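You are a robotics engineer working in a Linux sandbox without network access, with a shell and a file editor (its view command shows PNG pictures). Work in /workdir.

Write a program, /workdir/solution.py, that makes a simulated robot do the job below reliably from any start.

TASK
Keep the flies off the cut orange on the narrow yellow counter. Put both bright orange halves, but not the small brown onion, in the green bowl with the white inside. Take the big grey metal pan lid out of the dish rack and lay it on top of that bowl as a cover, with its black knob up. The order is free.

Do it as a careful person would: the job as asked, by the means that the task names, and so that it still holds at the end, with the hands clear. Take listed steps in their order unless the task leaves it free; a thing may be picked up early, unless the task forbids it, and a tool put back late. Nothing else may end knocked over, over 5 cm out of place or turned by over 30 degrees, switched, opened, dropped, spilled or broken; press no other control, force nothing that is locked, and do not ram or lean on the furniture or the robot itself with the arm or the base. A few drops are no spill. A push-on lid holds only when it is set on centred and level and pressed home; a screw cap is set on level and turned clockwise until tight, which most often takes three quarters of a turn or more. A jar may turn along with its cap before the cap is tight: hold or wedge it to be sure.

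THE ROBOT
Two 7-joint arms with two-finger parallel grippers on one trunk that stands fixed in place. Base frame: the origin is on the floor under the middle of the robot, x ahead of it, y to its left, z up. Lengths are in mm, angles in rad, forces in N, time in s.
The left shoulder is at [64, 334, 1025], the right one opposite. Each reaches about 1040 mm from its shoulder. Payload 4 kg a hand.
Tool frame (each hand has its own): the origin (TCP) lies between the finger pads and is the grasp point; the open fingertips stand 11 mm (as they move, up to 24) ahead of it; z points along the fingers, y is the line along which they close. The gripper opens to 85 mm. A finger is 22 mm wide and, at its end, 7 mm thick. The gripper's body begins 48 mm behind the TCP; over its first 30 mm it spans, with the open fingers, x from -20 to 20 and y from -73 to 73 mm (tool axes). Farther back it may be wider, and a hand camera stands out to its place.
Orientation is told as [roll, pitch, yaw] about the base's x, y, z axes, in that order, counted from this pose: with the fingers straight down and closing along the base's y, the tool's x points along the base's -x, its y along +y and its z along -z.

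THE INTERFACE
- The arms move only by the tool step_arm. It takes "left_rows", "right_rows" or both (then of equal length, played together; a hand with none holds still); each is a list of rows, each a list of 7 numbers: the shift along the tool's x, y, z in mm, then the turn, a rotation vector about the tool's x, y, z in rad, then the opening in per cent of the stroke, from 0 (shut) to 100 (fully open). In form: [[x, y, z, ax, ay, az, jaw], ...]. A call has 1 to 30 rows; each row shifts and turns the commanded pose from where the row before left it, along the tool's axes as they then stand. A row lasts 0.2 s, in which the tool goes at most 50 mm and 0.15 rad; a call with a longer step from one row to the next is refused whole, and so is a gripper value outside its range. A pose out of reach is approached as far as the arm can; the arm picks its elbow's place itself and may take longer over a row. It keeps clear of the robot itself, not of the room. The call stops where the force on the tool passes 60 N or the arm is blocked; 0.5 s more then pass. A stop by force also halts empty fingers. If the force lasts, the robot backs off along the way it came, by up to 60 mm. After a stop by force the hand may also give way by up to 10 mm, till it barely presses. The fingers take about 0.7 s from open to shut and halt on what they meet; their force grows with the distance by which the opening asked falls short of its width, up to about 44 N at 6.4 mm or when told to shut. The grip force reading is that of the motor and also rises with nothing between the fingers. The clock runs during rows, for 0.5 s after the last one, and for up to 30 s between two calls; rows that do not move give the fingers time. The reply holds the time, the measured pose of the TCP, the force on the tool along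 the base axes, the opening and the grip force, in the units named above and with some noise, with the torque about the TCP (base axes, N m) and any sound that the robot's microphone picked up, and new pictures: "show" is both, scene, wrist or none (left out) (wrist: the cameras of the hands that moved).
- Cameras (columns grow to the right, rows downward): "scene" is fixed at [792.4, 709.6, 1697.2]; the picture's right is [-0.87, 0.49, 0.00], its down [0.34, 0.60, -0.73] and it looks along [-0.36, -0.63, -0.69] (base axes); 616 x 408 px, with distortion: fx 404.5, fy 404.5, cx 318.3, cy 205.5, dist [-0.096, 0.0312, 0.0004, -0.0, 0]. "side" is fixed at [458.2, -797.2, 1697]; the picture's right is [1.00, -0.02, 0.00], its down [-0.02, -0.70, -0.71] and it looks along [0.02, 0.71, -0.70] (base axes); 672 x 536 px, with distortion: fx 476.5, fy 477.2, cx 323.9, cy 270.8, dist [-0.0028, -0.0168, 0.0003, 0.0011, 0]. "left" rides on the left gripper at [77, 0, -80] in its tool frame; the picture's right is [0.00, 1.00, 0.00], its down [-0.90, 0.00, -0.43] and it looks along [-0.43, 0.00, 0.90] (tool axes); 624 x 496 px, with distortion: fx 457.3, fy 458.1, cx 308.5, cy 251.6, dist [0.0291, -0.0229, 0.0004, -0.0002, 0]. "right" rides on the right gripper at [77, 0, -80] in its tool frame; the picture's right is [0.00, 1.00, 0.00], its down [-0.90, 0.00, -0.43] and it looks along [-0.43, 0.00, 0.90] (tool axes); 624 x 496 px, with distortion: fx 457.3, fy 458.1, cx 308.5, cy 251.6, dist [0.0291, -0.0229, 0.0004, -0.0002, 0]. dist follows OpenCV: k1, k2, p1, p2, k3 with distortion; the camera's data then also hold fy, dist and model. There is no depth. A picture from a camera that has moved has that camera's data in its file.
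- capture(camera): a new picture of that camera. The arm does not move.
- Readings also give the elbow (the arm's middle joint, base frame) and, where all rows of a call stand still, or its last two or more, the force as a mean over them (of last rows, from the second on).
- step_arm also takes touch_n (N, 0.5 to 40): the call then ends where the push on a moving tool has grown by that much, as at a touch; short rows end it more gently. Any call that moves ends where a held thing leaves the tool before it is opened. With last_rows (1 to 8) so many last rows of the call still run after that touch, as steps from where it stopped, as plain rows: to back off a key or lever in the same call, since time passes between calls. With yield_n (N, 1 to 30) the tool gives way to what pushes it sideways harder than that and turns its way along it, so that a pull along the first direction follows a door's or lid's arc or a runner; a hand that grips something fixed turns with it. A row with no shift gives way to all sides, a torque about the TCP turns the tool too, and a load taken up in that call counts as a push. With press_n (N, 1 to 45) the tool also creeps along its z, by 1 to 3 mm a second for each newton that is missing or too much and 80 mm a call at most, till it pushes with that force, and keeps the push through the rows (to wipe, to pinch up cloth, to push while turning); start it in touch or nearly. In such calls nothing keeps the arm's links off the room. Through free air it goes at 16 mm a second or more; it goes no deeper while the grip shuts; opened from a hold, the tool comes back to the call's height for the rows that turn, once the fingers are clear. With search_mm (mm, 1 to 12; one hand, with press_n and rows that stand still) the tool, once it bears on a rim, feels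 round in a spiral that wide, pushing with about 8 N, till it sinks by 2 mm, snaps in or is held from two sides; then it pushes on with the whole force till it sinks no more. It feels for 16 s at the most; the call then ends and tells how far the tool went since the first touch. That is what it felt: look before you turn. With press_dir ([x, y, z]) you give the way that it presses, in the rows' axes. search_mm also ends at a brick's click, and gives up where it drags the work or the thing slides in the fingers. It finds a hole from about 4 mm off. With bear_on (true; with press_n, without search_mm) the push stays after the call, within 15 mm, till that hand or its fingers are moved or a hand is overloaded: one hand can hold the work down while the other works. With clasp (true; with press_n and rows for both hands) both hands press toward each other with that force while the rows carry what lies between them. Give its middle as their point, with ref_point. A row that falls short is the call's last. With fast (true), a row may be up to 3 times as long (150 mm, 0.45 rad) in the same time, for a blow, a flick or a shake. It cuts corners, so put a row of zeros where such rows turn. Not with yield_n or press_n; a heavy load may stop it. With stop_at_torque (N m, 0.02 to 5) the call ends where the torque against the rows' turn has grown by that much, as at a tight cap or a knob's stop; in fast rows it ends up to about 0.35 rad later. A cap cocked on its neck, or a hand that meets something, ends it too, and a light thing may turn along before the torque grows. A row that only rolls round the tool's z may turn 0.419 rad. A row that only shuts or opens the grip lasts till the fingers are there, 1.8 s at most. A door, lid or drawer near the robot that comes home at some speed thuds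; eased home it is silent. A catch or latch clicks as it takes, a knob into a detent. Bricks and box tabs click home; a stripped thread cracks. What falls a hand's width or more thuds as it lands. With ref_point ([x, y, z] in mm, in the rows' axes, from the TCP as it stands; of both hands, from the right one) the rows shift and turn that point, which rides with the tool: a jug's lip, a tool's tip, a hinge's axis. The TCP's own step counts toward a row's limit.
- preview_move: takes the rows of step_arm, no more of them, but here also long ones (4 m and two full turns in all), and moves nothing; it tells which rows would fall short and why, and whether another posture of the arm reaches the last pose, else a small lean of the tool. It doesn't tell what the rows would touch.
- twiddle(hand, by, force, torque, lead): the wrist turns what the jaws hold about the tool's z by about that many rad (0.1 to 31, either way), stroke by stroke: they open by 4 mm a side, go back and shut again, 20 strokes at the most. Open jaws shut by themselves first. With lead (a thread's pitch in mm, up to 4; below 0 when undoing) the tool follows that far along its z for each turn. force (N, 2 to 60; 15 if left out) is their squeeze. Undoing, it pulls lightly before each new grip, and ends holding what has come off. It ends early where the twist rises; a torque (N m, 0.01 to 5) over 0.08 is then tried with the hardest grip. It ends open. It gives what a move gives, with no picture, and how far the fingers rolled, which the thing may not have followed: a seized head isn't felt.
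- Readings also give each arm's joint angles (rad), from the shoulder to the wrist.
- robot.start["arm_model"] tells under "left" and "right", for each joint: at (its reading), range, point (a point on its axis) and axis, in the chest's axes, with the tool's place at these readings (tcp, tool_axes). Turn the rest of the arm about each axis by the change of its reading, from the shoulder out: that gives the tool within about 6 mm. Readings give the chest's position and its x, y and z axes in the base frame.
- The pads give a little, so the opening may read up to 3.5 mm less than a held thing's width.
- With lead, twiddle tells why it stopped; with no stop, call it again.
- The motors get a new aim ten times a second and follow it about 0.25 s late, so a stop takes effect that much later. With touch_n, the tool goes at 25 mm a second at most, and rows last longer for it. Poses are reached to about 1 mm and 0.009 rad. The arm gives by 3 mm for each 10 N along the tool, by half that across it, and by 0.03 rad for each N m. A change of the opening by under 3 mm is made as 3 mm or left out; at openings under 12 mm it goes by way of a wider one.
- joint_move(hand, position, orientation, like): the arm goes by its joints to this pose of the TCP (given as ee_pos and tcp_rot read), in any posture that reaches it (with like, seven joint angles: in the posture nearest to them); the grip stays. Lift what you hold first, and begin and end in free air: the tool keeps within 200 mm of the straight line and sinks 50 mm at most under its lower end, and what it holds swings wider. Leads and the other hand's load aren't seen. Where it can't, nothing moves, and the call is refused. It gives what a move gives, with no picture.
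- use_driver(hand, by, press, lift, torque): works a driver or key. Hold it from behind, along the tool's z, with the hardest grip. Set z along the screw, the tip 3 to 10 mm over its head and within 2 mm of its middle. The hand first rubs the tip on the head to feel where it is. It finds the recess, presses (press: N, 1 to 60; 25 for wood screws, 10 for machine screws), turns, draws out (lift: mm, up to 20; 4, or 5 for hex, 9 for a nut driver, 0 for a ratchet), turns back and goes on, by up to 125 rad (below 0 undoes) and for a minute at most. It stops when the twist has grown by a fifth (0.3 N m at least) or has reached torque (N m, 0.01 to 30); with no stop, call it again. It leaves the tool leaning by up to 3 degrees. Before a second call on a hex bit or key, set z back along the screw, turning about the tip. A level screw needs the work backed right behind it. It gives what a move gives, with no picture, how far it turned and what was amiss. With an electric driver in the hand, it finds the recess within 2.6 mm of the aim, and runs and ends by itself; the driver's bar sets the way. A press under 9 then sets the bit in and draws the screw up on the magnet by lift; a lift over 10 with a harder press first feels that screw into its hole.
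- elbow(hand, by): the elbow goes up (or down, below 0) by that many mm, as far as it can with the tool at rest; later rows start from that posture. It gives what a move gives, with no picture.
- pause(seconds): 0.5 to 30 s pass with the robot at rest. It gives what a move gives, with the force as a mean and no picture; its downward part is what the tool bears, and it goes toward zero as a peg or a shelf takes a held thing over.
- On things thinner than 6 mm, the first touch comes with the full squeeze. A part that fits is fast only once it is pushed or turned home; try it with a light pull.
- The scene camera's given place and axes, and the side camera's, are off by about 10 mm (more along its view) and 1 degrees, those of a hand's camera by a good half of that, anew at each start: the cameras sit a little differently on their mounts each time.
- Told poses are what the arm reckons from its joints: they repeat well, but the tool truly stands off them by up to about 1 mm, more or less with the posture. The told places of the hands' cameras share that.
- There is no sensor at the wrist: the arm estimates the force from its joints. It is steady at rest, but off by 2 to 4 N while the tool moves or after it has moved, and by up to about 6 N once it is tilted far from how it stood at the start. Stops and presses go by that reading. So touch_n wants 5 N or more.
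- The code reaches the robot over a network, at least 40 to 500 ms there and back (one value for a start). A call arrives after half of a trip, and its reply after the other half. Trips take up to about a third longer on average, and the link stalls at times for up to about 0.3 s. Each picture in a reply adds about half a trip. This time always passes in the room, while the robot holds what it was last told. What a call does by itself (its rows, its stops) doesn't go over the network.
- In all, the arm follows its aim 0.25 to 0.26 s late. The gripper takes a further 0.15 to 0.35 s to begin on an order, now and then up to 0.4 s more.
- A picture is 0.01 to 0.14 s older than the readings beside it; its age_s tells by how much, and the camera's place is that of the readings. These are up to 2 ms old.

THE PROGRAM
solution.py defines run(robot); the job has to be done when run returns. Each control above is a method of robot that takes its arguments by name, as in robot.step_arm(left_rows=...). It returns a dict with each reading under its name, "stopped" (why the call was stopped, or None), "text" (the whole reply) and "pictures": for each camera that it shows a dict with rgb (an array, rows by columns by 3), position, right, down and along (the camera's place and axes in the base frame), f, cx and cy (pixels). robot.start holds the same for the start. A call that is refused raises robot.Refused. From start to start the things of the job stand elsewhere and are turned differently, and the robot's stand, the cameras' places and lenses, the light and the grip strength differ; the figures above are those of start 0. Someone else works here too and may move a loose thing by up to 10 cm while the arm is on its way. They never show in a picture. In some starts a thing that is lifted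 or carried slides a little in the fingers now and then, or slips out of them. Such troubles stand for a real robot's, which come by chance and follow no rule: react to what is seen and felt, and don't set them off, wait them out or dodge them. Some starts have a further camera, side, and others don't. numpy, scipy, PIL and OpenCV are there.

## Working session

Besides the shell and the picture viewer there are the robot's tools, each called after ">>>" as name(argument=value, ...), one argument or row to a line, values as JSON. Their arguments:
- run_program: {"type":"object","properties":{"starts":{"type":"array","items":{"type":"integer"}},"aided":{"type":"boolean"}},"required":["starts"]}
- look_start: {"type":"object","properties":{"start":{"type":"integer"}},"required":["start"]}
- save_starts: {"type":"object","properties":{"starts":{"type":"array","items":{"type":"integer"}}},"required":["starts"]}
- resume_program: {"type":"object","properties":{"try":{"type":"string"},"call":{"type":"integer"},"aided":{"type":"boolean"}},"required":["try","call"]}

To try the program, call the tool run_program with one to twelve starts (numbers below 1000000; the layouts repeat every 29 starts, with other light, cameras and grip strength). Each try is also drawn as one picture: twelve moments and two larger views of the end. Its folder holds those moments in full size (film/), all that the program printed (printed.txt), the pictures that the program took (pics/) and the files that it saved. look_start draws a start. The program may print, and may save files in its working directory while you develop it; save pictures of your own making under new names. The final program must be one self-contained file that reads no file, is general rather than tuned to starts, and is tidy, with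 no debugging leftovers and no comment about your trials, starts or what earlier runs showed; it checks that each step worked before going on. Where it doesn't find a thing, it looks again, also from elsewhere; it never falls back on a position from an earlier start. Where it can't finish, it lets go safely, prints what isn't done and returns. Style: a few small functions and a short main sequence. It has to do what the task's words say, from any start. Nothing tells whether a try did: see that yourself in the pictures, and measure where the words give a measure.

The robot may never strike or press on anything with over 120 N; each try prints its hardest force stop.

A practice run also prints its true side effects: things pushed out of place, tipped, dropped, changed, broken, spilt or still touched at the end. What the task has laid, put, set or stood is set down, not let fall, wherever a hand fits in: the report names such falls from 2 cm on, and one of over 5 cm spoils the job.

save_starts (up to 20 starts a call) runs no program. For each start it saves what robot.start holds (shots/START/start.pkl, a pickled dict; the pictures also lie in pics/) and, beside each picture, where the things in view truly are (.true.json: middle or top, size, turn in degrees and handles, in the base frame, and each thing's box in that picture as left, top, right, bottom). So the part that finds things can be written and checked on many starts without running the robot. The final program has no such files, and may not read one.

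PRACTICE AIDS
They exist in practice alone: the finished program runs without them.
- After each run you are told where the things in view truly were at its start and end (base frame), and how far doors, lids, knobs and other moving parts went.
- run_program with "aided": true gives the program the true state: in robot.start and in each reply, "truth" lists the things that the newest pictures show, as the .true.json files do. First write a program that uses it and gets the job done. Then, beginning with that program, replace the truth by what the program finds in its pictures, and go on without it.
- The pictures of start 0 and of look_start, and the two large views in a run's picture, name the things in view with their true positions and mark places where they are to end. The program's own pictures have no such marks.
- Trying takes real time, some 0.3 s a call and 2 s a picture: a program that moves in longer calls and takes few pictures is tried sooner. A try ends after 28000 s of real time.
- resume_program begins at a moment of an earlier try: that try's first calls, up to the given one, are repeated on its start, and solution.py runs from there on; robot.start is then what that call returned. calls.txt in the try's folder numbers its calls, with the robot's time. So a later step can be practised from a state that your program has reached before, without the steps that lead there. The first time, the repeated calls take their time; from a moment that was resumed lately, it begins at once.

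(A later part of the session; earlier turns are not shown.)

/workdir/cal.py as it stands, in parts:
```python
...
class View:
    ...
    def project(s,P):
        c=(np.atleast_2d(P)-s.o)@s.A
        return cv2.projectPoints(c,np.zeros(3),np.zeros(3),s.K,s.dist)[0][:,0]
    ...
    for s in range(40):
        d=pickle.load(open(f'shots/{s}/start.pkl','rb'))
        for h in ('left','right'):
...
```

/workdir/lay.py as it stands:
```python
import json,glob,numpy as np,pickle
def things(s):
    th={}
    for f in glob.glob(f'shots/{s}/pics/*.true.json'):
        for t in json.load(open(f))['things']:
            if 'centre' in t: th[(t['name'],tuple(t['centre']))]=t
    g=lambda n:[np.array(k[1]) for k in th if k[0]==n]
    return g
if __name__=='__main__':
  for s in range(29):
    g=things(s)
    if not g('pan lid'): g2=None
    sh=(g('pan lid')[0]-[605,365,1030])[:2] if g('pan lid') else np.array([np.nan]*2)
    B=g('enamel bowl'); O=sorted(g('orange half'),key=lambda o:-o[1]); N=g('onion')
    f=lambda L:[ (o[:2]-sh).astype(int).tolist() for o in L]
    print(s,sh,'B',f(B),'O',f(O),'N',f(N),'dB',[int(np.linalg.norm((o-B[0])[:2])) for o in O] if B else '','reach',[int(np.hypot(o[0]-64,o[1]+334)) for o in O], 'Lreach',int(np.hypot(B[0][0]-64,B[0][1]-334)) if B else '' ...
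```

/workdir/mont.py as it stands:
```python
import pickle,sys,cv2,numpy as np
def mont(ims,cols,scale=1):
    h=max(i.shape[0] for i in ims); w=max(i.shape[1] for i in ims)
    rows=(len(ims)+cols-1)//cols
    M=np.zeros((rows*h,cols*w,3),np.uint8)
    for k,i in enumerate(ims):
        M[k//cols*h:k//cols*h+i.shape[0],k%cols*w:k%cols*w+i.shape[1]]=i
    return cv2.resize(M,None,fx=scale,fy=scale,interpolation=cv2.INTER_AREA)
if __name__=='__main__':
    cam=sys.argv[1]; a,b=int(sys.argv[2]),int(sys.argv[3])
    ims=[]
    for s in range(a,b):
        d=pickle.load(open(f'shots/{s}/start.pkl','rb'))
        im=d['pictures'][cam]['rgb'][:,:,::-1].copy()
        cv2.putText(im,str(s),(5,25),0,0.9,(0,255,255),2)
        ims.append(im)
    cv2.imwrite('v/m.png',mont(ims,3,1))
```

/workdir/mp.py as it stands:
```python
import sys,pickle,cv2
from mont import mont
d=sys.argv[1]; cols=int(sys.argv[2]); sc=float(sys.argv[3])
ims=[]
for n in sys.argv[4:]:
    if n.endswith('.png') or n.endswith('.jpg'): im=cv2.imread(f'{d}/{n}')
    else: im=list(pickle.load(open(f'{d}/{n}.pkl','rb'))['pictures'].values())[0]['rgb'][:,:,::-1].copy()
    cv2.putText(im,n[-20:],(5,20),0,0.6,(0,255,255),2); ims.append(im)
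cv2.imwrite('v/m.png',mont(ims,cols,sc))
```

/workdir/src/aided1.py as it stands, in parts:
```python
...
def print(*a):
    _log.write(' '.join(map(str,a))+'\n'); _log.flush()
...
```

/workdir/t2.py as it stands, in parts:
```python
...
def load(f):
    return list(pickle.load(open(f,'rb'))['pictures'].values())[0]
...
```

```bash
cd /workdir; cat $(ls -d runs/*/ | tail -1)log.txt | cut -c1-230
```

```text
  left move [ 400.  334. 1200.] 0 35 err [0.  0.5 0.7] 0.2  F [1.5, -0.8, 0.5] w 85.3 0.1 q [0.3, 0.1, 0.4, 1.3, -0.0, 1.8, 2.6] t 2.2
  right home [ 399.9 -334.1 1199.6] -34.205580369310155 [-0.009, 0.075, 0.009, 1.288, 0.0, 1.777, 2.562] None
  right move [ 530. -139. 1175.] 0 -15 err [ 0.7 -1.4  1. ] 0.4  F [0.7, 0.5, 1.7] w 85.3 0.0 q [0.3, 0.5, -0.2, 0.7, 0.1, 1.9, 2.4] t 11.4
  right move [ 539. -372. 1175.] 0 -42 err [ 0.5  1.7 -0.5] 0.1  F [0.7, 2.3, 0.1] w 85.3 0.0 q [-0.1, 0.4, -0.0, 0.9, 0.0, 1.8, 2.5] t 14.3
  right move [ 554. -612. 1175.] 0 -67 err [-1.6  0.7 -1.4] 1.1  F [0.1, 2.2, 1.4] w 85.3 0.1 q [-0.5, 0.7, -0.1, 0.3, 0.1, 2.0, 2.5] t 16.7
     T enam [630, -105, 925] t0 top61 | onio [613, -510, 921] t0 top51 | oran [592, -362, 914] t0 top38 | oran [691, -450, 914] t0 top38 | pan  [655, 415, 1030] t105 top261
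 plan [ 591. -361.  916.] (-32, 310) clear 66.3 cost 0.2
  right move [ 591. -361. 1006.] -32 310 err [-1.2 -1.3  2.5] 0.9  F [0.0, 1.9, 1.8] w 85.3 0.0 q [0.1, 0.4, -0.1, 1.7, 0.7, 0.9, 1.7] t 20.2
  right move [ 591. -361.  946.] -32 310 err [0.2 0.6 0. ] 0.4  F [-1.2, 0.3, 0.8] w 85.3 0.1 q [0.2, 0.5, -0.0, 1.8, 0.7, 0.8, 1.5] t 22.5
  right move [ 591. -361.  916.] -32 310 err [-0.3  0.5 -0.2] 0.5  F [0.1, 2.3, -1.3] w 85.3 0.0 q [0.2, 0.5, -0.0, 1.8, 0.8, 0.7, 1.4] t 23.9
  right jaws 64.0 64.3 0.3 [0.0, 2.2, -0.3] None
  right move [ 591. -361.  976.] -32 310 err [-0.3  0.  -0.2] 0.4  F [0.7, 1.2, 0.2] w 64.3 0.0 q [0.2, 0.4, -0.1, 1.7, 0.7, 0.9, 1.6] t 27.0
 plan [ 575. -308.  934.] (65, 270) clear 27.5 cost 2.0
  right move [ 575. -308.  979.] 65 270 err [ 0.3  0.4 -0.4] 0.3  F [0.3, -0.5, 2.6] w 63.9 0.1 q [-0.7, 0.9, -0.5, 1.3, -0.7, 1.5, 2.2] t 31.6
     T enam [630, -105, 925] t0 top61 | onio [613, -510, 921] t0 top51 | oran [676, -319, 914] t0 top38 | oran [691, -450, 914] t0 top38 | pan  [655, 415, 1030] t105 top261
  right move [ 575. -308.  934.] 65 270 err [0.4 0.1 0. ] 0.4  F [1.1, -0.4, 1.8] w 63.9 0.0 q [-0.7, 1.0, -0.5, 1.3, -0.7, 1.4, 2.2] t 33.6
     T enam [630, -105, 925] t0 top61 | onio [613, -510, 921] t0 top51 | oran [676, -319, 914] t0 top38 | oran [691, -450, 914] t0 top38 | pan  [655, 415, 1030] t105 top261
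  right jaws 85.0 85.3 0.0 [1.2, -0.1, 1.7] None
     T enam [630, -105, 925] t0 top61 | onio [613, -510, 921] t0 top51 | oran [676, -319, 914] t0 top38 | oran [691, -450, 914] t0 top38 | pan  [655, 415, 1030] t105 top261
  right move [ 575. -335.  956.] 65 -90 err [ 0.5 -0.3 -0. ] 0.1  F [1.2, 0.2, 1.0] w 85.3 0.1 q [-0.7, 1.0, -0.5, 1.3, -0.6, 1.5, 2.2] t 37.2
     T enam [630, -105, 925] t0 top61 | onio [613, -510, 921] t0 top51 | oran [676, -319, 914] t0 top38 | oran [691, -450, 914] t0 top38 | pan  [655, 415, 1030] t105 top261
  right move [ 575. -353. 1035.] 65 -90 err [-0.4  0.5 -0.5] 0.1  F [1.9, -0.8, 1.1] w 85.3 0.1 q [-0.8, 0.9, -0.5, 1.2, -0.7, 1.6, 2.1] t 38.8
     T enam [630, -105, 925] t0 top61 | onio [613, -510, 921] t0 top51 | oran [676, -319, 914] t0 top38 | oran [691, -450, 914] t0 top38 | pan  [655, 415, 1030] t105 top261
rest [ 575. -337.  895.]
  right move [ 571. -334. 1065.] 0 -35 err [-0.2  0.4  0.7] 0.3  F [1.3, 2.5, 0.8] w 85.3 0.1 q [-0.2, 0.5, -0.4, 1.1, 0.2, 1.5, 2.4] t 42.0
     T enam [630, -105, 925] t0 top61 | onio [613, -510, 921] t0 top51 | oran [676, -319, 914] t0 top38 | oran [691, -450, 914] t0 top38 | pan  [655, 415, 1030] t105 top261
 plan [ 674. -318.  916.] (-32, 330) clear -5.5 cost 0.9
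  right move [ 674. -318. 1006.] -32 330 err [-0.4 -0.7 -0.6] 0.6  F [0.1, 1.1, 0.7] w 85.3 0.0 q [0.0, 0.5, -0.2, 1.5, 0.7, 0.8, 2.0] t 44.7
  right move [ 674. -318.  946.] -32 330 err [ 1.2 -0.3 -0.2] 0.2  F [0.3, 1.6, 0.9] w 85.3 0.2 q [0.1, 0.6, -0.2, 1.6, 0.8, 0.7, 1.9] t 46.0
  right move [ 674. -318.  916.] -32 330 err [-1.  -0.1  0.1] 0.2  F [1.2, 2.1, -0.6] w 85.3 0.0 q [0.1, 0.6, -0.1, 1.6, 0.8, 0.6, 1.8] t 47.4
  right jaws 64.0 68.0 9.7 [-0.1, 1.9, 2.3] None
  right move [ 674. -318.  976.] -32 330 err [-0.5 -0.1 -0.9] 0.2  F [0.3, 0.8, -2.0] w 67.3 7.7 q [0.1, 0.5, -0.2, 1.6, 0.7, 0.8, 1.9] t 50.6
 plan [ 575. -291.  934.] (65, 270) clear 33.1 cost 4.9
  right move [ 575. -291.  979.] 65 270 err [ 1.   0.9 -1.2] 0.3  F [1.6, -1.7, 0.8] w 67.3 6.9 q [-0.7, 0.9, -0.6, 1.4, -0.6, 1.4, 2.1] t 55.5
     T enam [630, -105, 925] t0 top61 | onio [613, -510, 921] t0 top51 | oran [576, -285, 974] t96 top127 | oran [691, -450, 914] t0 top38 | pan  [655, 415, 1030] t105 top261
  right move [ 575. -291.  934.] 65 270 err [ 0.3  1.1 16.8] 0.7 stopped in row 5 (right hand): the held thing left the tool; the commanded pose  F [1.5, -0.6, 2.6] w 65.3 2.3 q [-0.7, 1.0, -0.6, 1.4, -0.6, 1.3, 2.2] t 57.4
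     T enam [630, -105, 925] t0 top61 | onio [613, -510, 921] t0 top51 | oran [575, -286, 926] t104 top77 | oran [691, -450, 914] t0 top38 | pan  [655, 415, 1030] t105 top261
  right jaws 85.0 85.3 0.1 [1.2, -0.4, 1.5] None
     T enam [630, -105, 925] t0 top61 | onio [613, -510, 921] t0 top51 | oran [575, -286, 926] t104 top77 | oran [691, -450, 914] t0 top38 | pan  [655, 415, 1030] t105 top261
  right move [ 575. -319.  957.] 65 -89 err [-0.6  0.3 -0.4] 0.1  F [1.2, -0.1, 0.7] w 85.3 0.0 q [-0.8, 1.0, -0.6, 1.3, -0.6, 1.4, 2.1] t 61.4
     T enam [630, -105, 925] t0 top61 | onio [613, -510, 921] t0 top51 | oran [575, -286, 926] t104 top77 | oran [691, -450, 914] t0 top38 | pan  [655, 415, 1030] t105 top261
  right move [ 575. -337. 1035.] 65 -89 err [0.4 0.4 0.9] 0.2  F [2.0, 0.0, 1.6] w 85.3 0.1 q [-0.8, 0.9, -0.6, 1.2, -0.6, 1.6, 2.0] t 63.0
     T enam [630, -105, 925] t0 top61 | onio [613, -510, 921] t0 top51 | oran [575, -286, 926] t104 top77 | oran [691, -450, 914] t0 top38 | pan  [655, 415, 1030] t105 top261
rest [ 575. -319.  895.]
  right move [ 570. -316. 1065.] 0 -33 err [ 0.3 -1.1  0.1] 0.3  F [1.0, -0.1, 0.4] w 85.3 0.1 q [-0.3, 0.5, -0.5, 1.1, 0.3, 1.5, 2.3] t 66.2
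     T enam [630, -105, 925] t0 top61 | onio [613, -510, 921] t0 top51 | oran [575, -286, 926] t104 top77 | oran [691, -450, 914] t0 top38 | pan  [655, 415, 1030] t105 top261
 plan [ 575. -286.  936.] (0, 330) clear 46.9 cost 0.1
  right move [ 575. -286. 1026.] 0 330 err [-0.7  1.  -1. ] 0.3  F [1.4, 1.8, 0.6] w 85.3 0.1 q [-0.2, 0.6, -0.5, 1.2, 0.3, 1.4, 2.3] t 67.4
  right move [ 575. -286.  961.] 0 330 err [0.5 0.2 0.3] 0.4  F [0.4, 2.3, 0.7] w 85.3 0.1 q [-0.2, 0.6, -0.5, 1.4, 0.3, 1.2, 2.3] t 68.9
  right move [ 575. -286.  936.] 0 330 err [-0.1 -0.2 -0.3] 0.2  F [0.6, 1.6, 1.6] w 85.3 0.1 q [-0.2, 0.6, -0.5, 1.4, 0.3, 1.2, 2.3] t 70.3
  right jaws 64.0 63.9 0.1 [0.3, 1.4, 1.2] None
  right move [ 575. -286. 1011.] 0 330 err [ 0.2 -0.4  0.2] 0.4  F [1.5, 0.2, -1.3] w 63.9 0.1 q [-0.2, 0.6, -0.5, 1.3, 0.3, 1.4, 2.3] t 73.5
 plan [ 618. -127.  944.] (0, 240) clear 12.3 cost 3.0
  right move [ 618. -127. 1014.] 0 240 err [ 0.6 -0.3 -1.1] 0.5  F [0.8, 0.8, 0.1] w 63.9 0.0 q [0.3, 0.7, -0.2, 0.9, 0.1, 1.5, 0.6] t 76.8
     T enam [0, 0, 30] t0 top61 | onio [-17, -405, 26] t0 top51 | oran [-55, -181, 31] t104 top77 | oran [61, -345, 19] t0 top38 | pan  [25, 520, 135] t105 top261
  right move [ 618. -127.  974.] 0 240 err [0.2 0.2 0.4] 0.2  F [0.7, 1.5, 0.7] w 63.9 0.1 q [0.3, 0.7, -0.2, 1.0, 0.1, 1.4, 0.6] t 78.1
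     T enam [0, 0, 30] t0 top61 | onio [-17, -405, 26] t0 top51 | oran [-55, -181, 31] t104 top77 | oran [61, -345, 19] t0 top38 | pan  [25, 520, 135] t105 top261
  right move [ 618. -127.  964.] 0 240 err [ 0.3  0.1 -0.8] 0.2  F [0.2, 1.6, 1.7] w 63.9 0.1 q [0.3, 0.8, -0.2, 1.0, 0.1, 1.4, 0.6] t 79.3
     T enam [0, 0, 30] t0 top61 | onio [-17, -405, 26] t0 top51 | oran [-55, -181, 31] t104 top77 | oran [61, -345, 19] t0 top38 | pan  [25, 520, 135] t105 top261
  right move [ 618. -127.  954.] 0 240 err [-0.3  0.2  1.1] 0.3  F [0.2, 1.8, -0.1] w 63.9 0.0 q [0.3, 0.8, -0.2, 1.0, 0.1, 1.4, 0.6] t 80.3
     T enam [0, 0, 30] t0 top61 | onio [-17, -405, 26] t0 top51 | oran [-55, -181, 31] t104 top77 | oran [61, -345, 19] t0 top38 | pan  [25, 520, 135] t105 top261
  right move [ 618. -127.  949.] 0 240 err [ 0.1  0.1 -0.6] 0.2  F [0.0, 2.8, 0.4] w 63.9 0.0 q [0.3, 0.8, -0.2, 1.0, 0.1, 1.3, 0.6] t 81.3
     T enam [0, 0, 30] t0 top61 | onio [-17, -405, 26] t0 top51 | oran [-55, -181, 31] t104 top77 | oran [61, -345, 19] t0 top38 | pan  [25, 520, 135] t105 top261
  right move [ 618. -127.  944.] 0 240 err [-0.3 -0.1 -0.1] 0.3  F [-0.4, 2.7, 0.8] w 63.9 0.1 q [0.3, 0.8, -0.2, 1.1, 0.1, 1.3, 0.6] t 82.1
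     T enam [0, 0, 30] t0 top61 | onio [-17, -405, 26] t0 top51 | oran [-55, -181, 31] t104 top77 | oran [61, -345, 19] t0 top38 | pan  [25, 520, 135] t105 top261
  right jaws 77 77.2 0.1 [-0.4, 2.7, 0.8] None
     T enam [0, 0, 30] t0 top61 | onio [-17, -405, 26] t0 top51 | oran [-55, -181, 31] t104 top77 | oran [61, -345, 19] t0 top38 | pan  [25, 520, 135] t105 top261
  right move [ 618. -127. 1014.] 0 -120 err [0.2 0.1 0.8] 0.3  F [0.2, 1.8, 0.1] w 77.2 0.0 q [0.3, 0.7, -0.2, 0.9, 0.1, 1.5, 0.6] t 85.3
     T enam [0, 0, 30] t0 top61 | onio [-17, -405, 26] t0 top51 | oran [-55, -181, 31] t104 top77 | oran [61, -345, 19] t0 top38 | pan  [25, 520, 135] t105 top261
  right move [ 618. -102. 1085.] 0 -13 err [ 0.5 -0.1 -0.2] 0.4  F [0.5, 1.6, -0.7] w 85.3 0.0 q [0.3, 0.8, -0.5, 0.6, 0.4, 1.8, 2.4] t 89.0
     T enam [0, 0, 30] t0 top61 | onio [-17, -405, 26] t0 top51 | oran [-55, -181, 31] t104 top77 | oran [61, -345, 19] t0 top38 | pan  [25, 520, 135] t105 top261
preview [([689.0, -451.0, 1006.0], -32, 20), ([689.0, -451.0, 916.0], -32, 20)] row 4, 5, 6, 7 (row 4: joint 6 at its end (1 is at the shoulder); short by 3.0 mm and 0.052 rad; another posture of the arm reaches the last pose)
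preview [([689.0, -450.0, 1006.0], -32, 10), ([689.0, -450.0, 916.0], -32, 10)] row 4, 5, 6, 7 (row 4: joint 6 at its end (1 is at the shoulder); short by 6.0 mm and 0.105 rad; another posture of the arm reaches the last pose)
preview [([689.0, -450.0, 1006.0], -32, 0), ([689.0, -450.0, 916.0], -32, 0)] row 4, 5, 6, 7 (row 4: joint 6 at its end (1 is at the shoulder); short by 11.0 mm and 0.192 rad; another posture of the arm reaches the last pose)
preview [([689.0, -451.0, 1006.0], -32, 30), ([689.0, -451.0, 916.0], -32, 30)] row 5, 6, 7, 8 (row 5: joint 6 at its end (1 is at the shoulder); short by 36.0 mm and 0.559 rad; another posture of the arm reaches the last pose)
 plan [ 690. -449.  916.] (-32, 320) clear -26.4 cost 1.0
  right move [ 690. -449. 1006.] -32 320 err [-1.5 -1.3  2.2] 0.3  F [-0.8, 0.8, 0.3] w 85.3 0.0 q [-0.2, 0.5, -0.2, 1.4, 0.7, 0.9, 2.1] t 92.5
  right move [ 690. -449.  946.] -32 320 err [-0.8  1.3 -0.9] 0.3  F [-0.1, 1.0, 0.9] w 85.3 0.2 q [-0.1, 0.6, -0.2, 1.5, 0.7, 0.7, 1.9] t 94.1
  right move [ 690. -449.  916.] -32 320 err [ 0.5  0.2 -1.1] 0.3  F [0.9, 2.9, 0.4] w 85.3 0.1 q [-0.1, 0.6, -0.1, 1.6, 0.8, 0.6, 1.9] t 95.5
  right jaws 64.0 68.3 11.6 [-0.2, 1.9, 1.6] None
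  right move [ 690. -449.  976.] -32 320 err [ 0.1 -0.1 -1.6] 0.4 stopped in row 4 (right hand): the held thing left the tool; the commanded pose  F [0.0, 1.8, -0.2] w 64.3 0.0 q [-0.1, 0.6, -0.2, 1.5, 0.7, 0.8, 2.0] t 98.8
preview [([575.0, -622.0, 973.0], 65, 270), ([575.0, -622.0, 933.0], 65, 270)] row 3, 4, 5 (row 3: joint 6 at its end (1 is at the shoulder); short by 35.0 mm and 0.332 rad; no clear posture reaches the last pose from here; it doe
preview [([575.0, -647.0, 973.0], 65, 270), ([575.0, -647.0, 933.0], 65, 270)] row 3, 4, 5 (row 3: joint 6 at its end (1 is at the shoulder); short by 43.0 mm and 0.367 rad; no clear posture reaches the last pose from here; it doe
 plan [ 589. -626.  933.] (65, 240) clear 65.0 cost 9.7
  right move [ 589. -626.  978.] 65 240 err [-0.5 -0.   0.6] 0.3  F [0.4, 0.4, 0.2] w 64.3 0.1 q [-1.1, 1.2, -0.6, 0.9, -0.5, 1.6, 1.9] t 103.5
     T enam [630, -105, 925] t0 top61 | onio [613, -510, 921] t0 top51 | oran [575, -286, 926] t104 top77 | oran [691, -453, 914] t0 top38 | pan  [655, 415, 1030] t105 top261
  right move [ 589. -626.  933.] 65 240 err [ 0.2  1.  -1.6] 0.4  F [0.7, -0.6, 0.8] w 64.3 0.1 q [-1.1, 1.2, -0.6, 0.9, -0.5, 1.5, 2.0] t 105.4
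     T enam [630, -105, 925] t0 top61 | onio [613, -510, 921] t0 top51 | oran [575, -286, 926] t104 top77 | oran [691, -453, 914] t0 top38 | pan  [655, 415, 1030] t105 top261
  right jaws 85.0 85.3 0.1 [0.6, -0.3, 0.7] None
     T enam [630, -105, 925] t0 top61 | onio [613, -510, 921] t0 top51 | oran [575, -286, 926] t104 top77 | oran [691, -453, 914] t0 top38 | pan  [655, 415, 1030] t105 top261
  right move [ 576. -649.  955.] 65 -120 err [ 0.5 -0.3 -0.1] 0.1  F [1.0, -0.8, -0.2] w 85.3 0.1 q [-1.2, 1.2, -0.6, 0.8, -0.5, 1.6, 1.9] t 109.3
     T enam [630, -105, 925] t0 top61 | onio [613, -510, 921] t0 top51 | oran [575, -286, 926] t104 top77 | oran [691, -453, 914] t0 top38 | pan  [655, 415, 1030] t105 top261
  right move [ 567. -665. 1034.] 65 -120 err [-0.1  0.   0.6] 0.1  F [2.0, -0.9, -0.8] w 85.3 0.0 q [-1.2, 1.2, -0.6, 0.6, -0.5, 1.8, 1.8] t 110.9
     T enam [630, -105, 925] t0 top61 | onio [613, -510, 921] t0 top51 | oran [575, -286, 926] t104 top77 | oran [691, -453, 914] t0 top38 | pan  [655, 415, 1030] t105 top261
rest [ 575. -650.  895.]
  right move [ 573. -645. 1065.] 0 -67 err [ -5.9 -15.3 -26.5] 68.3  F [1.3, 0.2, 1.5] w 85.3 0.1 q [-1.0, 1.3, -1.1, 0.2, 0.1, 2.0, 1.7] t 112.8
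     T enam [630, -105, 925] t0 top61 | onio [613, -510, 921] t0 top51 | oran [575, -286, 926] t104 top77 | oran [691, -453, 914] t0 top38 | pan  [655, 415, 1030] t105 top261
 plan [ 689. -454.  916.] (-32, 20) clear -13.7 cost 4.0
  right move [ 689. -454. 1006.] -32 20 err [-0.9 -0.3  0.2] 0.4  F [1.4, 1.7, 0.6] w 85.3 0.0 q [-0.4, 0.5, -0.1, 1.4, -0.4, 0.8, -2.2] t 121.4
  right move [ 689. -454.  946.] -32 20 err [ 0.2  0.8 -0.8] 0.2  F [0.5, 1.9, 0.3] w 85.3 0.0 q [-0.4, 0.6, -0.1, 1.5, -0.5, 0.6, -2.1] t 123.0
  right move [ 689. -454.  916.] -32 20 err [-0.2 -0.3 -0.5] 0.5  F [0.2, -0.4, 0.8] w 85.3 0.1 q [-0.5, 0.7, -0.2, 1.6, -0.5, 0.6, -2.1] t 124.3
  right jaws 64.0 68.3 10.4 [0.1, -0.1, 1.5] None
  right move [ 689. -454.  976.] -32 20 err [ 0.4  0.6 -0.2] 0.4  F [1.4, -0.6, -2.5] w 68.3 10.9 q [-0.4, 0.6, -0.1, 1.5, -0.4, 0.7, -2.2] t 127.7
 plan [ 589. -653.  933.] (65, 120) clear 29.9 cost 9.5
  right move [ 589. -653.  978.] 65 120 err [-0.4 -0.2  0.9] 0.5  F [0.1, 0.7, -1.9] w 68.3 10.8 q [0.2, 0.6, 0.6, 2.0, 2.0, 0.5, -2.7] t 133.0
     T enam [630, -105, 925] t0 top61 | onio [613, -510, 921] t0 top51 | oran [575, -286, 926] t104 top77 | oran [590, -655, 977] t97 top132 | pan  [655, 415, 1030] t105 top261
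  right move [ 589. -653.  933.] 65 120 err [-0.3 -0.9 -1.1] 0.1  F [-0.6, 1.8, 0.1] w 68.3 10.4 q [0.1, 0.7, 0.4, 2.0, 2.1, 0.7, -2.9] t 134.9
     T enam [630, -105, 925] t0 top61 | onio [613, -510, 921] t0 top51 | oran [575, -286, 926] t104 top77 | oran [590, -656, 930] t98 top86 | pan  [655, 415, 1030] t105 top261
  right jaws 85.0 84.7 0.0 [-0.7, 2.1, 0.6] None
     T enam [630, -105, 925] t0 top61 | onio [613, -510, 921] t0 top51 | oran [575, -286, 926] t104 top77 | oran [576, -637, 917] t154 top61 | pan  [655, 415, 1030] t105 top261
  right move [ 576. -629.  956.] 65 -240 err [-0.3  0.   0.2] 0.1  F [0.0, 1.0, 0.2] w 84.7 0.1 q [0.1, 0.6, 0.4, 2.1, 2.0, 0.7, -2.8] t 138.3
     T enam [630, -105, 925] t0 top61 | onio [613, -510, 921] t0 top51 | oran [575, -286, 926] t104 top77 | oran [572, -629, 914] t180 top38 | pan  [655, 415, 1030] t105 top261
  right move [ 567. -614. 1035.] 65 -240 err [ 0.5 -0.  -0. ] 0.1  F [-0.2, 0.2, -0.2] w 84.7 0.1 q [0.2, 0.4, 0.5, 2.1, 1.8, 0.7, -2.4] t 139.9
     T enam [630, -105, 925] t0 top61 | onio [613, -510, 921] t0 top51 | oran [575, -286, 926] t104 top77 | oran [572, -629, 914] t180 top38 | pan  [655, 415, 1030] t105 top261
rest [ 575. -628.  895.]
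  right move [ 573. -623. 1065.] 0 -65 err [-0.2 -0.2 -0.1] 0.3  F [0.6, 1.0, -1.2] w 84.7 0.0 q [-0.3, 0.7, 0.5, 0.8, 2.8, -1.7, -0.5] t 146.3
     T enam [630, -105, 925] t0 top61 | onio [613, -510, 921] t0 top51 | oran [575, -286, 926] t104 top77 | oran [572, -629, 914] t180 top38 | pan  [655, 415, 1030] t105 top261
 plan [ 572. -629.  936.] (0, 290) clear 59.2 cost 0.2
  right move [ 572. -629. 1026.] 0 290 err [-0.9 -0.1 -0.6] 0.4  F [0.1, 1.0, 1.3] w 84.7 0.1 q [-0.3, 0.8, 0.6, 0.9, 2.7, -1.6, -0.5] t 147.6
  right move [ 572. -629.  961.] 0 290 err [0.8 0.3 1.3] 0.1  F [0.9, 1.8, 0.7] w 84.7 0.0 q [-0.3, 0.8, 0.6, 1.0, 2.7, -1.4, -0.4] t 149.1
  right move [ 572. -629.  936.] 0 290 err [ 0.2 -0.5 -1.1] 0.1  F [0.5, 0.8, 0.1] w 84.7 0.0 q [-0.3, 0.8, 0.6, 1.1, 2.7, -1.4, -0.4] t 150.5
  right jaws 64.0 69.7 13.9 [0.3, 1.4, 2.4] None
  right move [ 572. -629. 1011.] 0 290 err [-0.6  0.  -2.1] 0.1  F [1.0, 1.9, -1.7] w 69.7 13.6 q [-0.3, 0.8, 0.6, 0.9, 2.7, -1.6, -0.5] t 153.9
preview [([639.0, -75.0, 1015.0], 0, 73), ([639.0, -75.0, 955.0], 0, 73)] row 5, 6, 7, 8 (row 5: joint 6, 7 at its end (1 is at the shoulder); short by 38.0 mm and 0.262 rad; another posture of the arm reaches the last pose)
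 plan [639. -75. 955.] (0, np.float64(253.09768296743596)) clear -7.5 cost 10
  right move [ 639.  -75. 1014.] 0 253 err [0.9 0.1 0.5] 0.3  F [0.2, 0.1, -0.7] w 69.7 13.5 q [0.6, 0.9, 0.7, 0.6, 2.6, -1.7, -2.1] t 159.4
     T enam [0, 0, 30] t0 top61 | onio [-17, -405, 26] t0 top51 | oran [-55, -181, 31] t104 top77 | oran [10, 31, 95] t180 top114 | pan  [25, 520, 135] t105 top261
  right move [639. -75. 985.] 0 253 err [ 0.7 -0.1 -0.2] 0.3  F [0.0, 1.6, -1.0] w 69.7 14.2 q [0.6, 0.9, 0.7, 0.7, 2.6, -1.6, -2.0] t 160.5
     T enam [0, 0, 30] t0 top61 | onio [-17, -405, 26] t0 top51 | oran [-55, -181, 31] t104 top77 | oran [10, 30, 65] t180 top85 | pan  [25, 520, 135] t105 top261
  right move [639. -75. 975.] 0 253 err [-0.2 -0.2  0.1] 0.3  F [0.1, 1.3, -1.0] w 69.7 13.4 q [0.7, 0.9, 0.7, 0.8, 2.6, -1.6, -2.0] t 161.5
     T enam [0, 0, 30] t0 top61 | onio [-17, -405, 26] t0 top51 | oran [-55, -181, 31] t104 top77 | oran [9, 30, 56] t180 top75 | pan  [25, 520, 135] t105 top261
  right move [639. -75. 965.] 0 253 err [-0.2 -0.1 -0.4] 0.5  F [0.4, 1.6, -0.3] w 69.7 13.8 q [0.7, 0.9, 0.7, 0.8, 2.6, -1.6, -2.0] t 162.7
     T enam [0, 0, 30] t0 top61 | onio [-17, -405, 26] t0 top51 | oran [-55, -181, 31] t104 top77 | oran [9, 31, 45] t180 top64 | pan  [25, 520, 135] t105 top261
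  right move [639. -75. 960.] 0 253 err [-0.1 -0.2  0.1] 0.3  F [-0.2, 2.2, 0.4] w 69.7 13.6 q [0.7, 0.9, 0.7, 0.8, 2.6, -1.6, -2.0] t 163.5
     T enam [0, 0, 30] t0 top61 | onio [-17, -405, 26] t0 top51 | oran [-55, -181, 31] t104 top77 | oran [9, 30, 41] t180 top60 | pan  [25, 520, 135] t105 top261
  right move [639. -75. 955.] 0 253 err [-0.1  0.3  0.2] 0.3  F [-0.6, 0.6, 0.8] w 69.7 13.4 q [0.7, 0.9, 0.7, 0.8, 2.6, -1.5, -2.0] t 164.4
     T enam [1, 2, 30] t0 top61 | onio [-17, -405, 26] t0 top51 | oran [-55, -181, 31] t104 top77 | oran [9, 31, 36] t180 top55 | pan  [25, 520, 135] t105 top261
  right jaws 77 77.5 0.1 [-0.5, 0.9, 1.5] None
     T enam [1, 3, 30] t0 top61 | onio [-17, -405, 26] t0 top51 | oran [-55, -181, 31] t104 top77 | oran [8, 24, 26] t180 top45 | pan  [25, 520, 135] t105 top261
  right move [ 639.  -75. 1025.] 0 -107 err [ 0.7 -0.4 -0.5] 0.1  F [0.5, 1.9, -0.7] w 77.5 0.1 q [0.6, 0.9, 0.7, 0.6, 2.6, -1.7, -2.1] t 167.6
     T enam [1, 3, 30] t0 top61 | onio [-17, -405, 26] t0 top51 | oran [-55, -181, 31] t104 top77 | oran [8, 24, 26] t180 top45 | pan  [25, 520, 135] t105 top261
  right move [ 618. -102. 1085.] 0 -13 err [ 0.5 -0.   0.2] 0.2  F [0.9, 2.1, 0.1] w 85.3 0.0 q [0.5, 0.8, 0.5, 0.6, 2.8, -1.8, -0.5] t 171.0
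     T enam [1, 3, 30] t0 top61 | onio [-17, -405, 26] t0 top51 | oran [-55, -181, 31] t104 top77 | oran [8, 24, 26] t180 top45 | pan  [25, 520, 135] t105 top261
  right move [ 501. -332. 1090.] -15 55 err [40.5 79.4 -3.1] 103.0  F [1.1, 1.3, 0.8] w 85.3 0.1 q [0.7, 0.8, 1.5, 1.0, 2.3, -2.0, -3.1] t 178.2
  left move [ 400.  420. 1150.] -40 25 err [ 0.1 -0.8 -0.2] 0.3  F [0.4, -1.0, 1.5] w 85.3 0.1 q [0.3, -0.4, 0.2, 2.0, 0.5, 0.9, 2.4] t 180.1
     T enam [631, -102, 925] t0 top61 | onio [613, -510, 921] t0 top51 | oran [575, -286, 926] t104 top77 | oran [638, -81, 921] t180 top45 | pan  [655, 415, 1030] t105 top261
left unwound 360.0 25.095551426730054
preview [([571.0, 415.0, 1105.0], -40, 0), ([629.0, 415.0, 1036.0], -40, 0)] row 4, 5, 6, 7, 8, 9 (row 4: joint 6 at its end (1 is at the shoulder); short by 9.0 mm and 0.279 rad; another posture of the arm reaches the last pose)
  left move [ 571.  415. 1105.] -40 0 err [-111.     3.5   28.8] 142.7  F [0.4, 0.3, 2.9] w 85.3 0.0 q [0.5, 0.7, 1.1, 1.0, 0.0, 2.0, 1.2] t 186.0
  left move [ 606.  415. 1063.] -40 0 err [-146.4    3.1   71.9] 143.6  F [0.1, -1.6, 2.4] w 50.3 0.0 q [0.5, 0.7, 1.0, 1.0, 0.0, 2.1, 1.1] t 188.2
  left move [ 629.  415. 1036.] -40 0 err [-169.9    2.7   99.6] 144.1  F [1.1, -0.8, 1.1] w 50.3 0.1 q [0.5, 0.7, 1.0, 1.0, 0.1, 2.0, 1.1] t 189.9
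  left jaws 0 0.0 21.8 [1.3, -0.8, 1.2] None
  left move [ 624.  415. 1056.] -39 145 err [-156.9    1.8   78.1] 2.1  F [1.5, -2.0, 1.6] w 0.0 21.5 q [0.4, 0.7, 0.9, 0.9, 0.1, 2.1, 1.1] t 193.9
  left move [ 589.  415. 1186.] -38 145 err [-121.2    1.8  -52.2] 2.2  F [1.6, -1.9, 1.3] w 0.0 21.1 q [0.4, 0.7, 0.9, 0.9, 0.1, 2.1, 1.1] t 194.7
     T enam [631, -102, 925] t0 top61 | onio [613, -510, 921] t0 top51 | oran [575, -286, 926] t104 top77 | oran [638, -81, 921] t180 top45 | pan  [655, 415, 1030] t105 top261
  left move [ 529.  385. 1201.] -38 145 err [-59.9  30.2 -65.2] 3.1  F [1.2, -1.1, 1.2] w 0.0 21.5 q [0.4, 0.7, 0.9, 0.9, 0.1, 2.0, 1.1] t 195.4
     T enam [631, -102, 925] t0 top61 | onio [613, -510, 921] t0 top51 | oran [575, -286, 926] t104 top77 | oran [638, -81, 921] t180 top45 | pan  [655, 415, 1030] t105 top261
  left move [ 539.  250. 1200.] 45 142 err [-69.5 163.  -62.4] 81.8  F [0.9, -1.6, 1.1] w 0.0 21.3 q [0.4, 0.7, 0.9, 0.9, 0.0, 2.1, 1.1] t 196.2
     T enam [631, -102, 925] t0 top61 | onio [613, -510, 921] t0 top51 | oran [575, -286, 926] t104 top77 | oran [638, -81, 921] t180 top45 | pan  [655, 415, 1030] t105 top261
  left move [ 623.  -96. 1140.] 45 142 err [-153.1  505.8   -1.6] 81.1  F [1.2, -1.1, 1.4] w 0.0 21.6 q [0.4, 0.7, 0.9, 0.9, 0.0, 2.1, 1.0] t 197.0
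     T enam [0, 0, 30] t0 top61 | onio [-18, -408, 26] t0 top51 | oran [-56, -184, 31] t104 top77 | oran [7, 21, 26] t180 top45 | pan  [24, 517, 135] t105 top261
  left move [ 623.  -96. 1035.] 45 142 err [-172.   455.3   29. ] 67.1  F [0.6, -0.5, 1.7] w 0.0 22.2 q [0.6, 0.5, 0.9, 1.4, -0.1, 1.7, 0.9] t 199.8
     T enam [0, 0, 30] t0 top61 | onio [-18, -408, 26] t0 top51 | oran [-56, -184, 31] t104 top77 | oran [7, 21, 26] t180 top45 | pan  [24, 517, 135] t105 top261
  left move [623. -96. 995.] 45 142 err [3.1 1.1 2.8] 0.3  F [-0.6, 0.6, -1.0] w 0.0 22.4 q [0.9, 0.6, 0.4, 1.6, -0.9, 0.3, 0.7] t 236.2
     T enam [0, 0, 30] t0 top61 | onio [-18, -408, 26] t0 top51 | oran [-56, -184, 31] t104 top77 | oran [7, 21, 26] t180 top45 | pan  [24, 517, 135] t105 top261
knob z 987.8469516727951
  left jaws 55 55.1 0.2 [-0.7, 0.7, -0.8] None
     T enam [0, 0, 30] t0 top61 | onio [-18, -408, 26] t0 top51 | oran [-56, -184, 31] t104 top77 | oran [7, 21, 26] t180 top45 | pan  [24, 517, 135] t105 top261
  left move [ 575.  -56. 1062.] 45 143 err [-0.   0.2 -0.8] 0.3  F [-0.1, 0.0, -1.4] w 55.1 0.0 q [1.1, 0.4, 0.6, 1.7, -0.7, 0.4, 0.6] t 239.9
     T enam [0, 0, 30] t0 top61 | onio [-18, -408, 26] t0 top51 | oran [-56, -184, 31] t104 top77 | oran [7, 21, 26] t180 top45 | pan  [24, 517, 135] t105 top261
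```

```bash
cd /workdir; ls runs/014_start15/*.pkl | xargs -n1 basename | tr '\n' ' '; python3 mp.py runs/014_start15 4 0.75 p02_survey p03_survey p04_survey p05_pre p09_held p10_flipped p13_in p14_pre p19_flipped p20_pre2 p21_over p22_in
```

```text
p01_cal.pkl p02_survey.pkl p03_survey.pkl p04_survey.pkl p05_pre.pkl p06_held.pkl p07_flipped.pkl p08_pre.pkl p09_held.pkl p10_flipped.pkl p11_pre2.pkl p12_over.pkl p13_in.pkl p14_pre.pkl p15_held.pkl p16_flipped.pkl p17_pre.pkl p18_held.pkl p19_flipped.pkl p20_pre2.pkl p21_over.pkl p22_in.pkl p23_watch.pkl p24_rack.pkl p25_knob1.pkl p26_knob2.pkl p27_hover.pkl p28_end.pkl p29_end.pkl 
```

View /workdir/v/m.png

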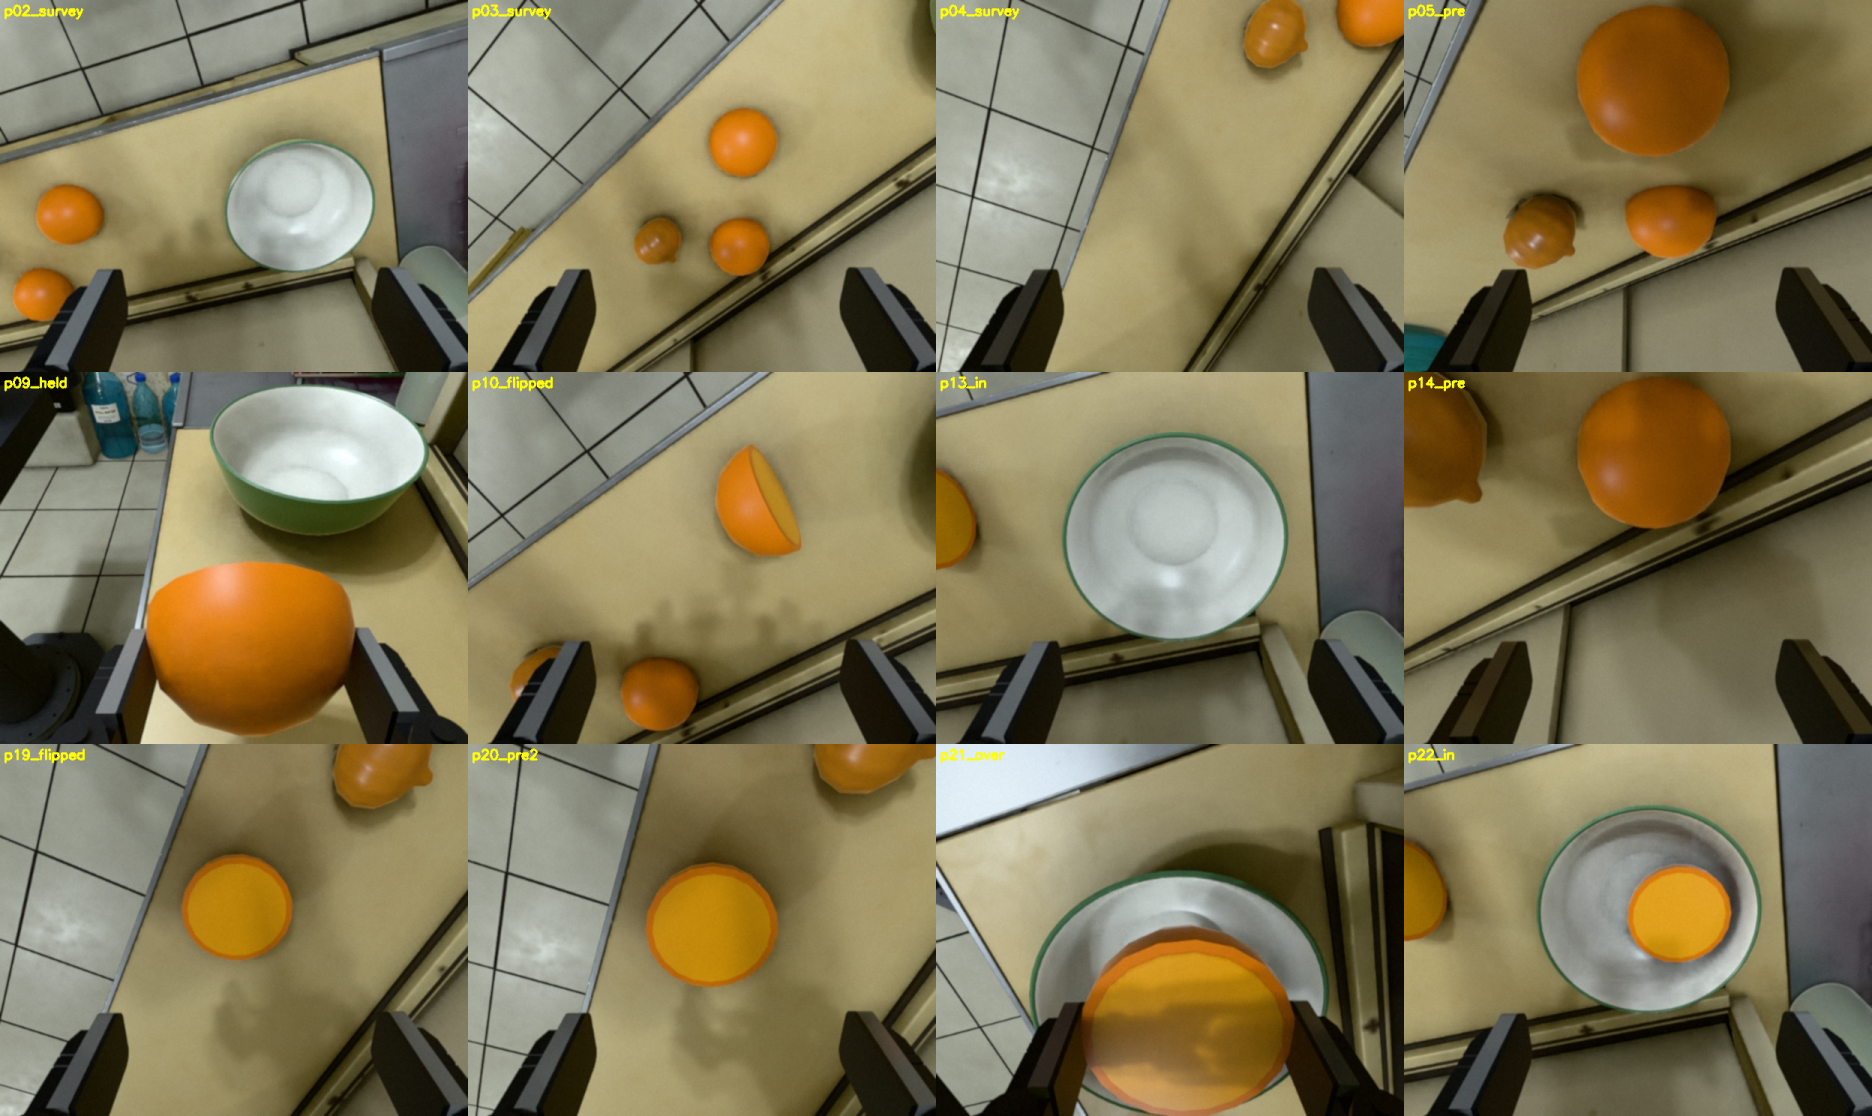

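```bash
cd /workdir; python3 - <<'EOF'
import pickle,numpy as np,cv2
from cal import View
from lay import things
from mont import mont
ims=[]
for s in range(40):
    d=pickle.load(open(f'shots/{s}/start.pkl','rb')); g=things(s)
    v=View(d['pictures']['right']); H,W=v.rgb.shape[:2]; out=[]
    ims.append(v.rgb[:,:,::-1].copy()); cv2.putText(ims[-1],str(s),(5,40),0,1.5,(0,0,255),3)
    def col(P):
        u=v.project(P)[0]
        if 8<u[0]<W-8 and 8<u[1]<H-170:
            p=v.rgb[int(u[1])-5:int(u[1])+6,int(u[0])-5:int(u[0])+6].reshape(-1,3); return np.median(p,0).astype(int).tolist(),int(p[:,2].std())
    for o in g('orange half'):
        c=col(o)
        if c: out.append(('O',c,'cnt',col(np.r_[o[0],o[1]+62,895]))); break
    for o in g('onion'): out.append(('N',col(o)))
    if s%2==0: print(s,(W,H),round(v.K[0,0]),out)
cv2.imwrite('v/m.png',mont(ims,8,.4))
EOF
```

```text
0 (624, 496) 457 []
2 (624, 496) 457 [('N', None)]
4 (624, 496) 457 []
6 (624, 496) 457 []
8 (624, 496) 457 [('N', None)]
10 (624, 496) 457 [('O', ([206, 112, 20], 8), 'cnt', ([174, 154, 108], 3))]
12 (624, 496) 457 []
14 (624, 496) 457 [('N', None)]
16 (624, 496) 457 []
18 (624, 496) 457 []
20 (624, 496) 457 []
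22 (624, 496) 457 []
24 (624, 496) 457 [('O', ([158, 86, 8], 2), 'cnt', ([120, 106, 66], 5))]
26 (624, 496) 457 []
28 (624, 496) 457 []
30 (624, 496) 457 []
32 (624, 496) 457 []
34 (624, 496) 457 [('O', ([181, 99, 14], 6), 'cnt', ([165, 146, 101], 4))]
36 (624, 496) 457 []
38 (624, 496) 457 []
```

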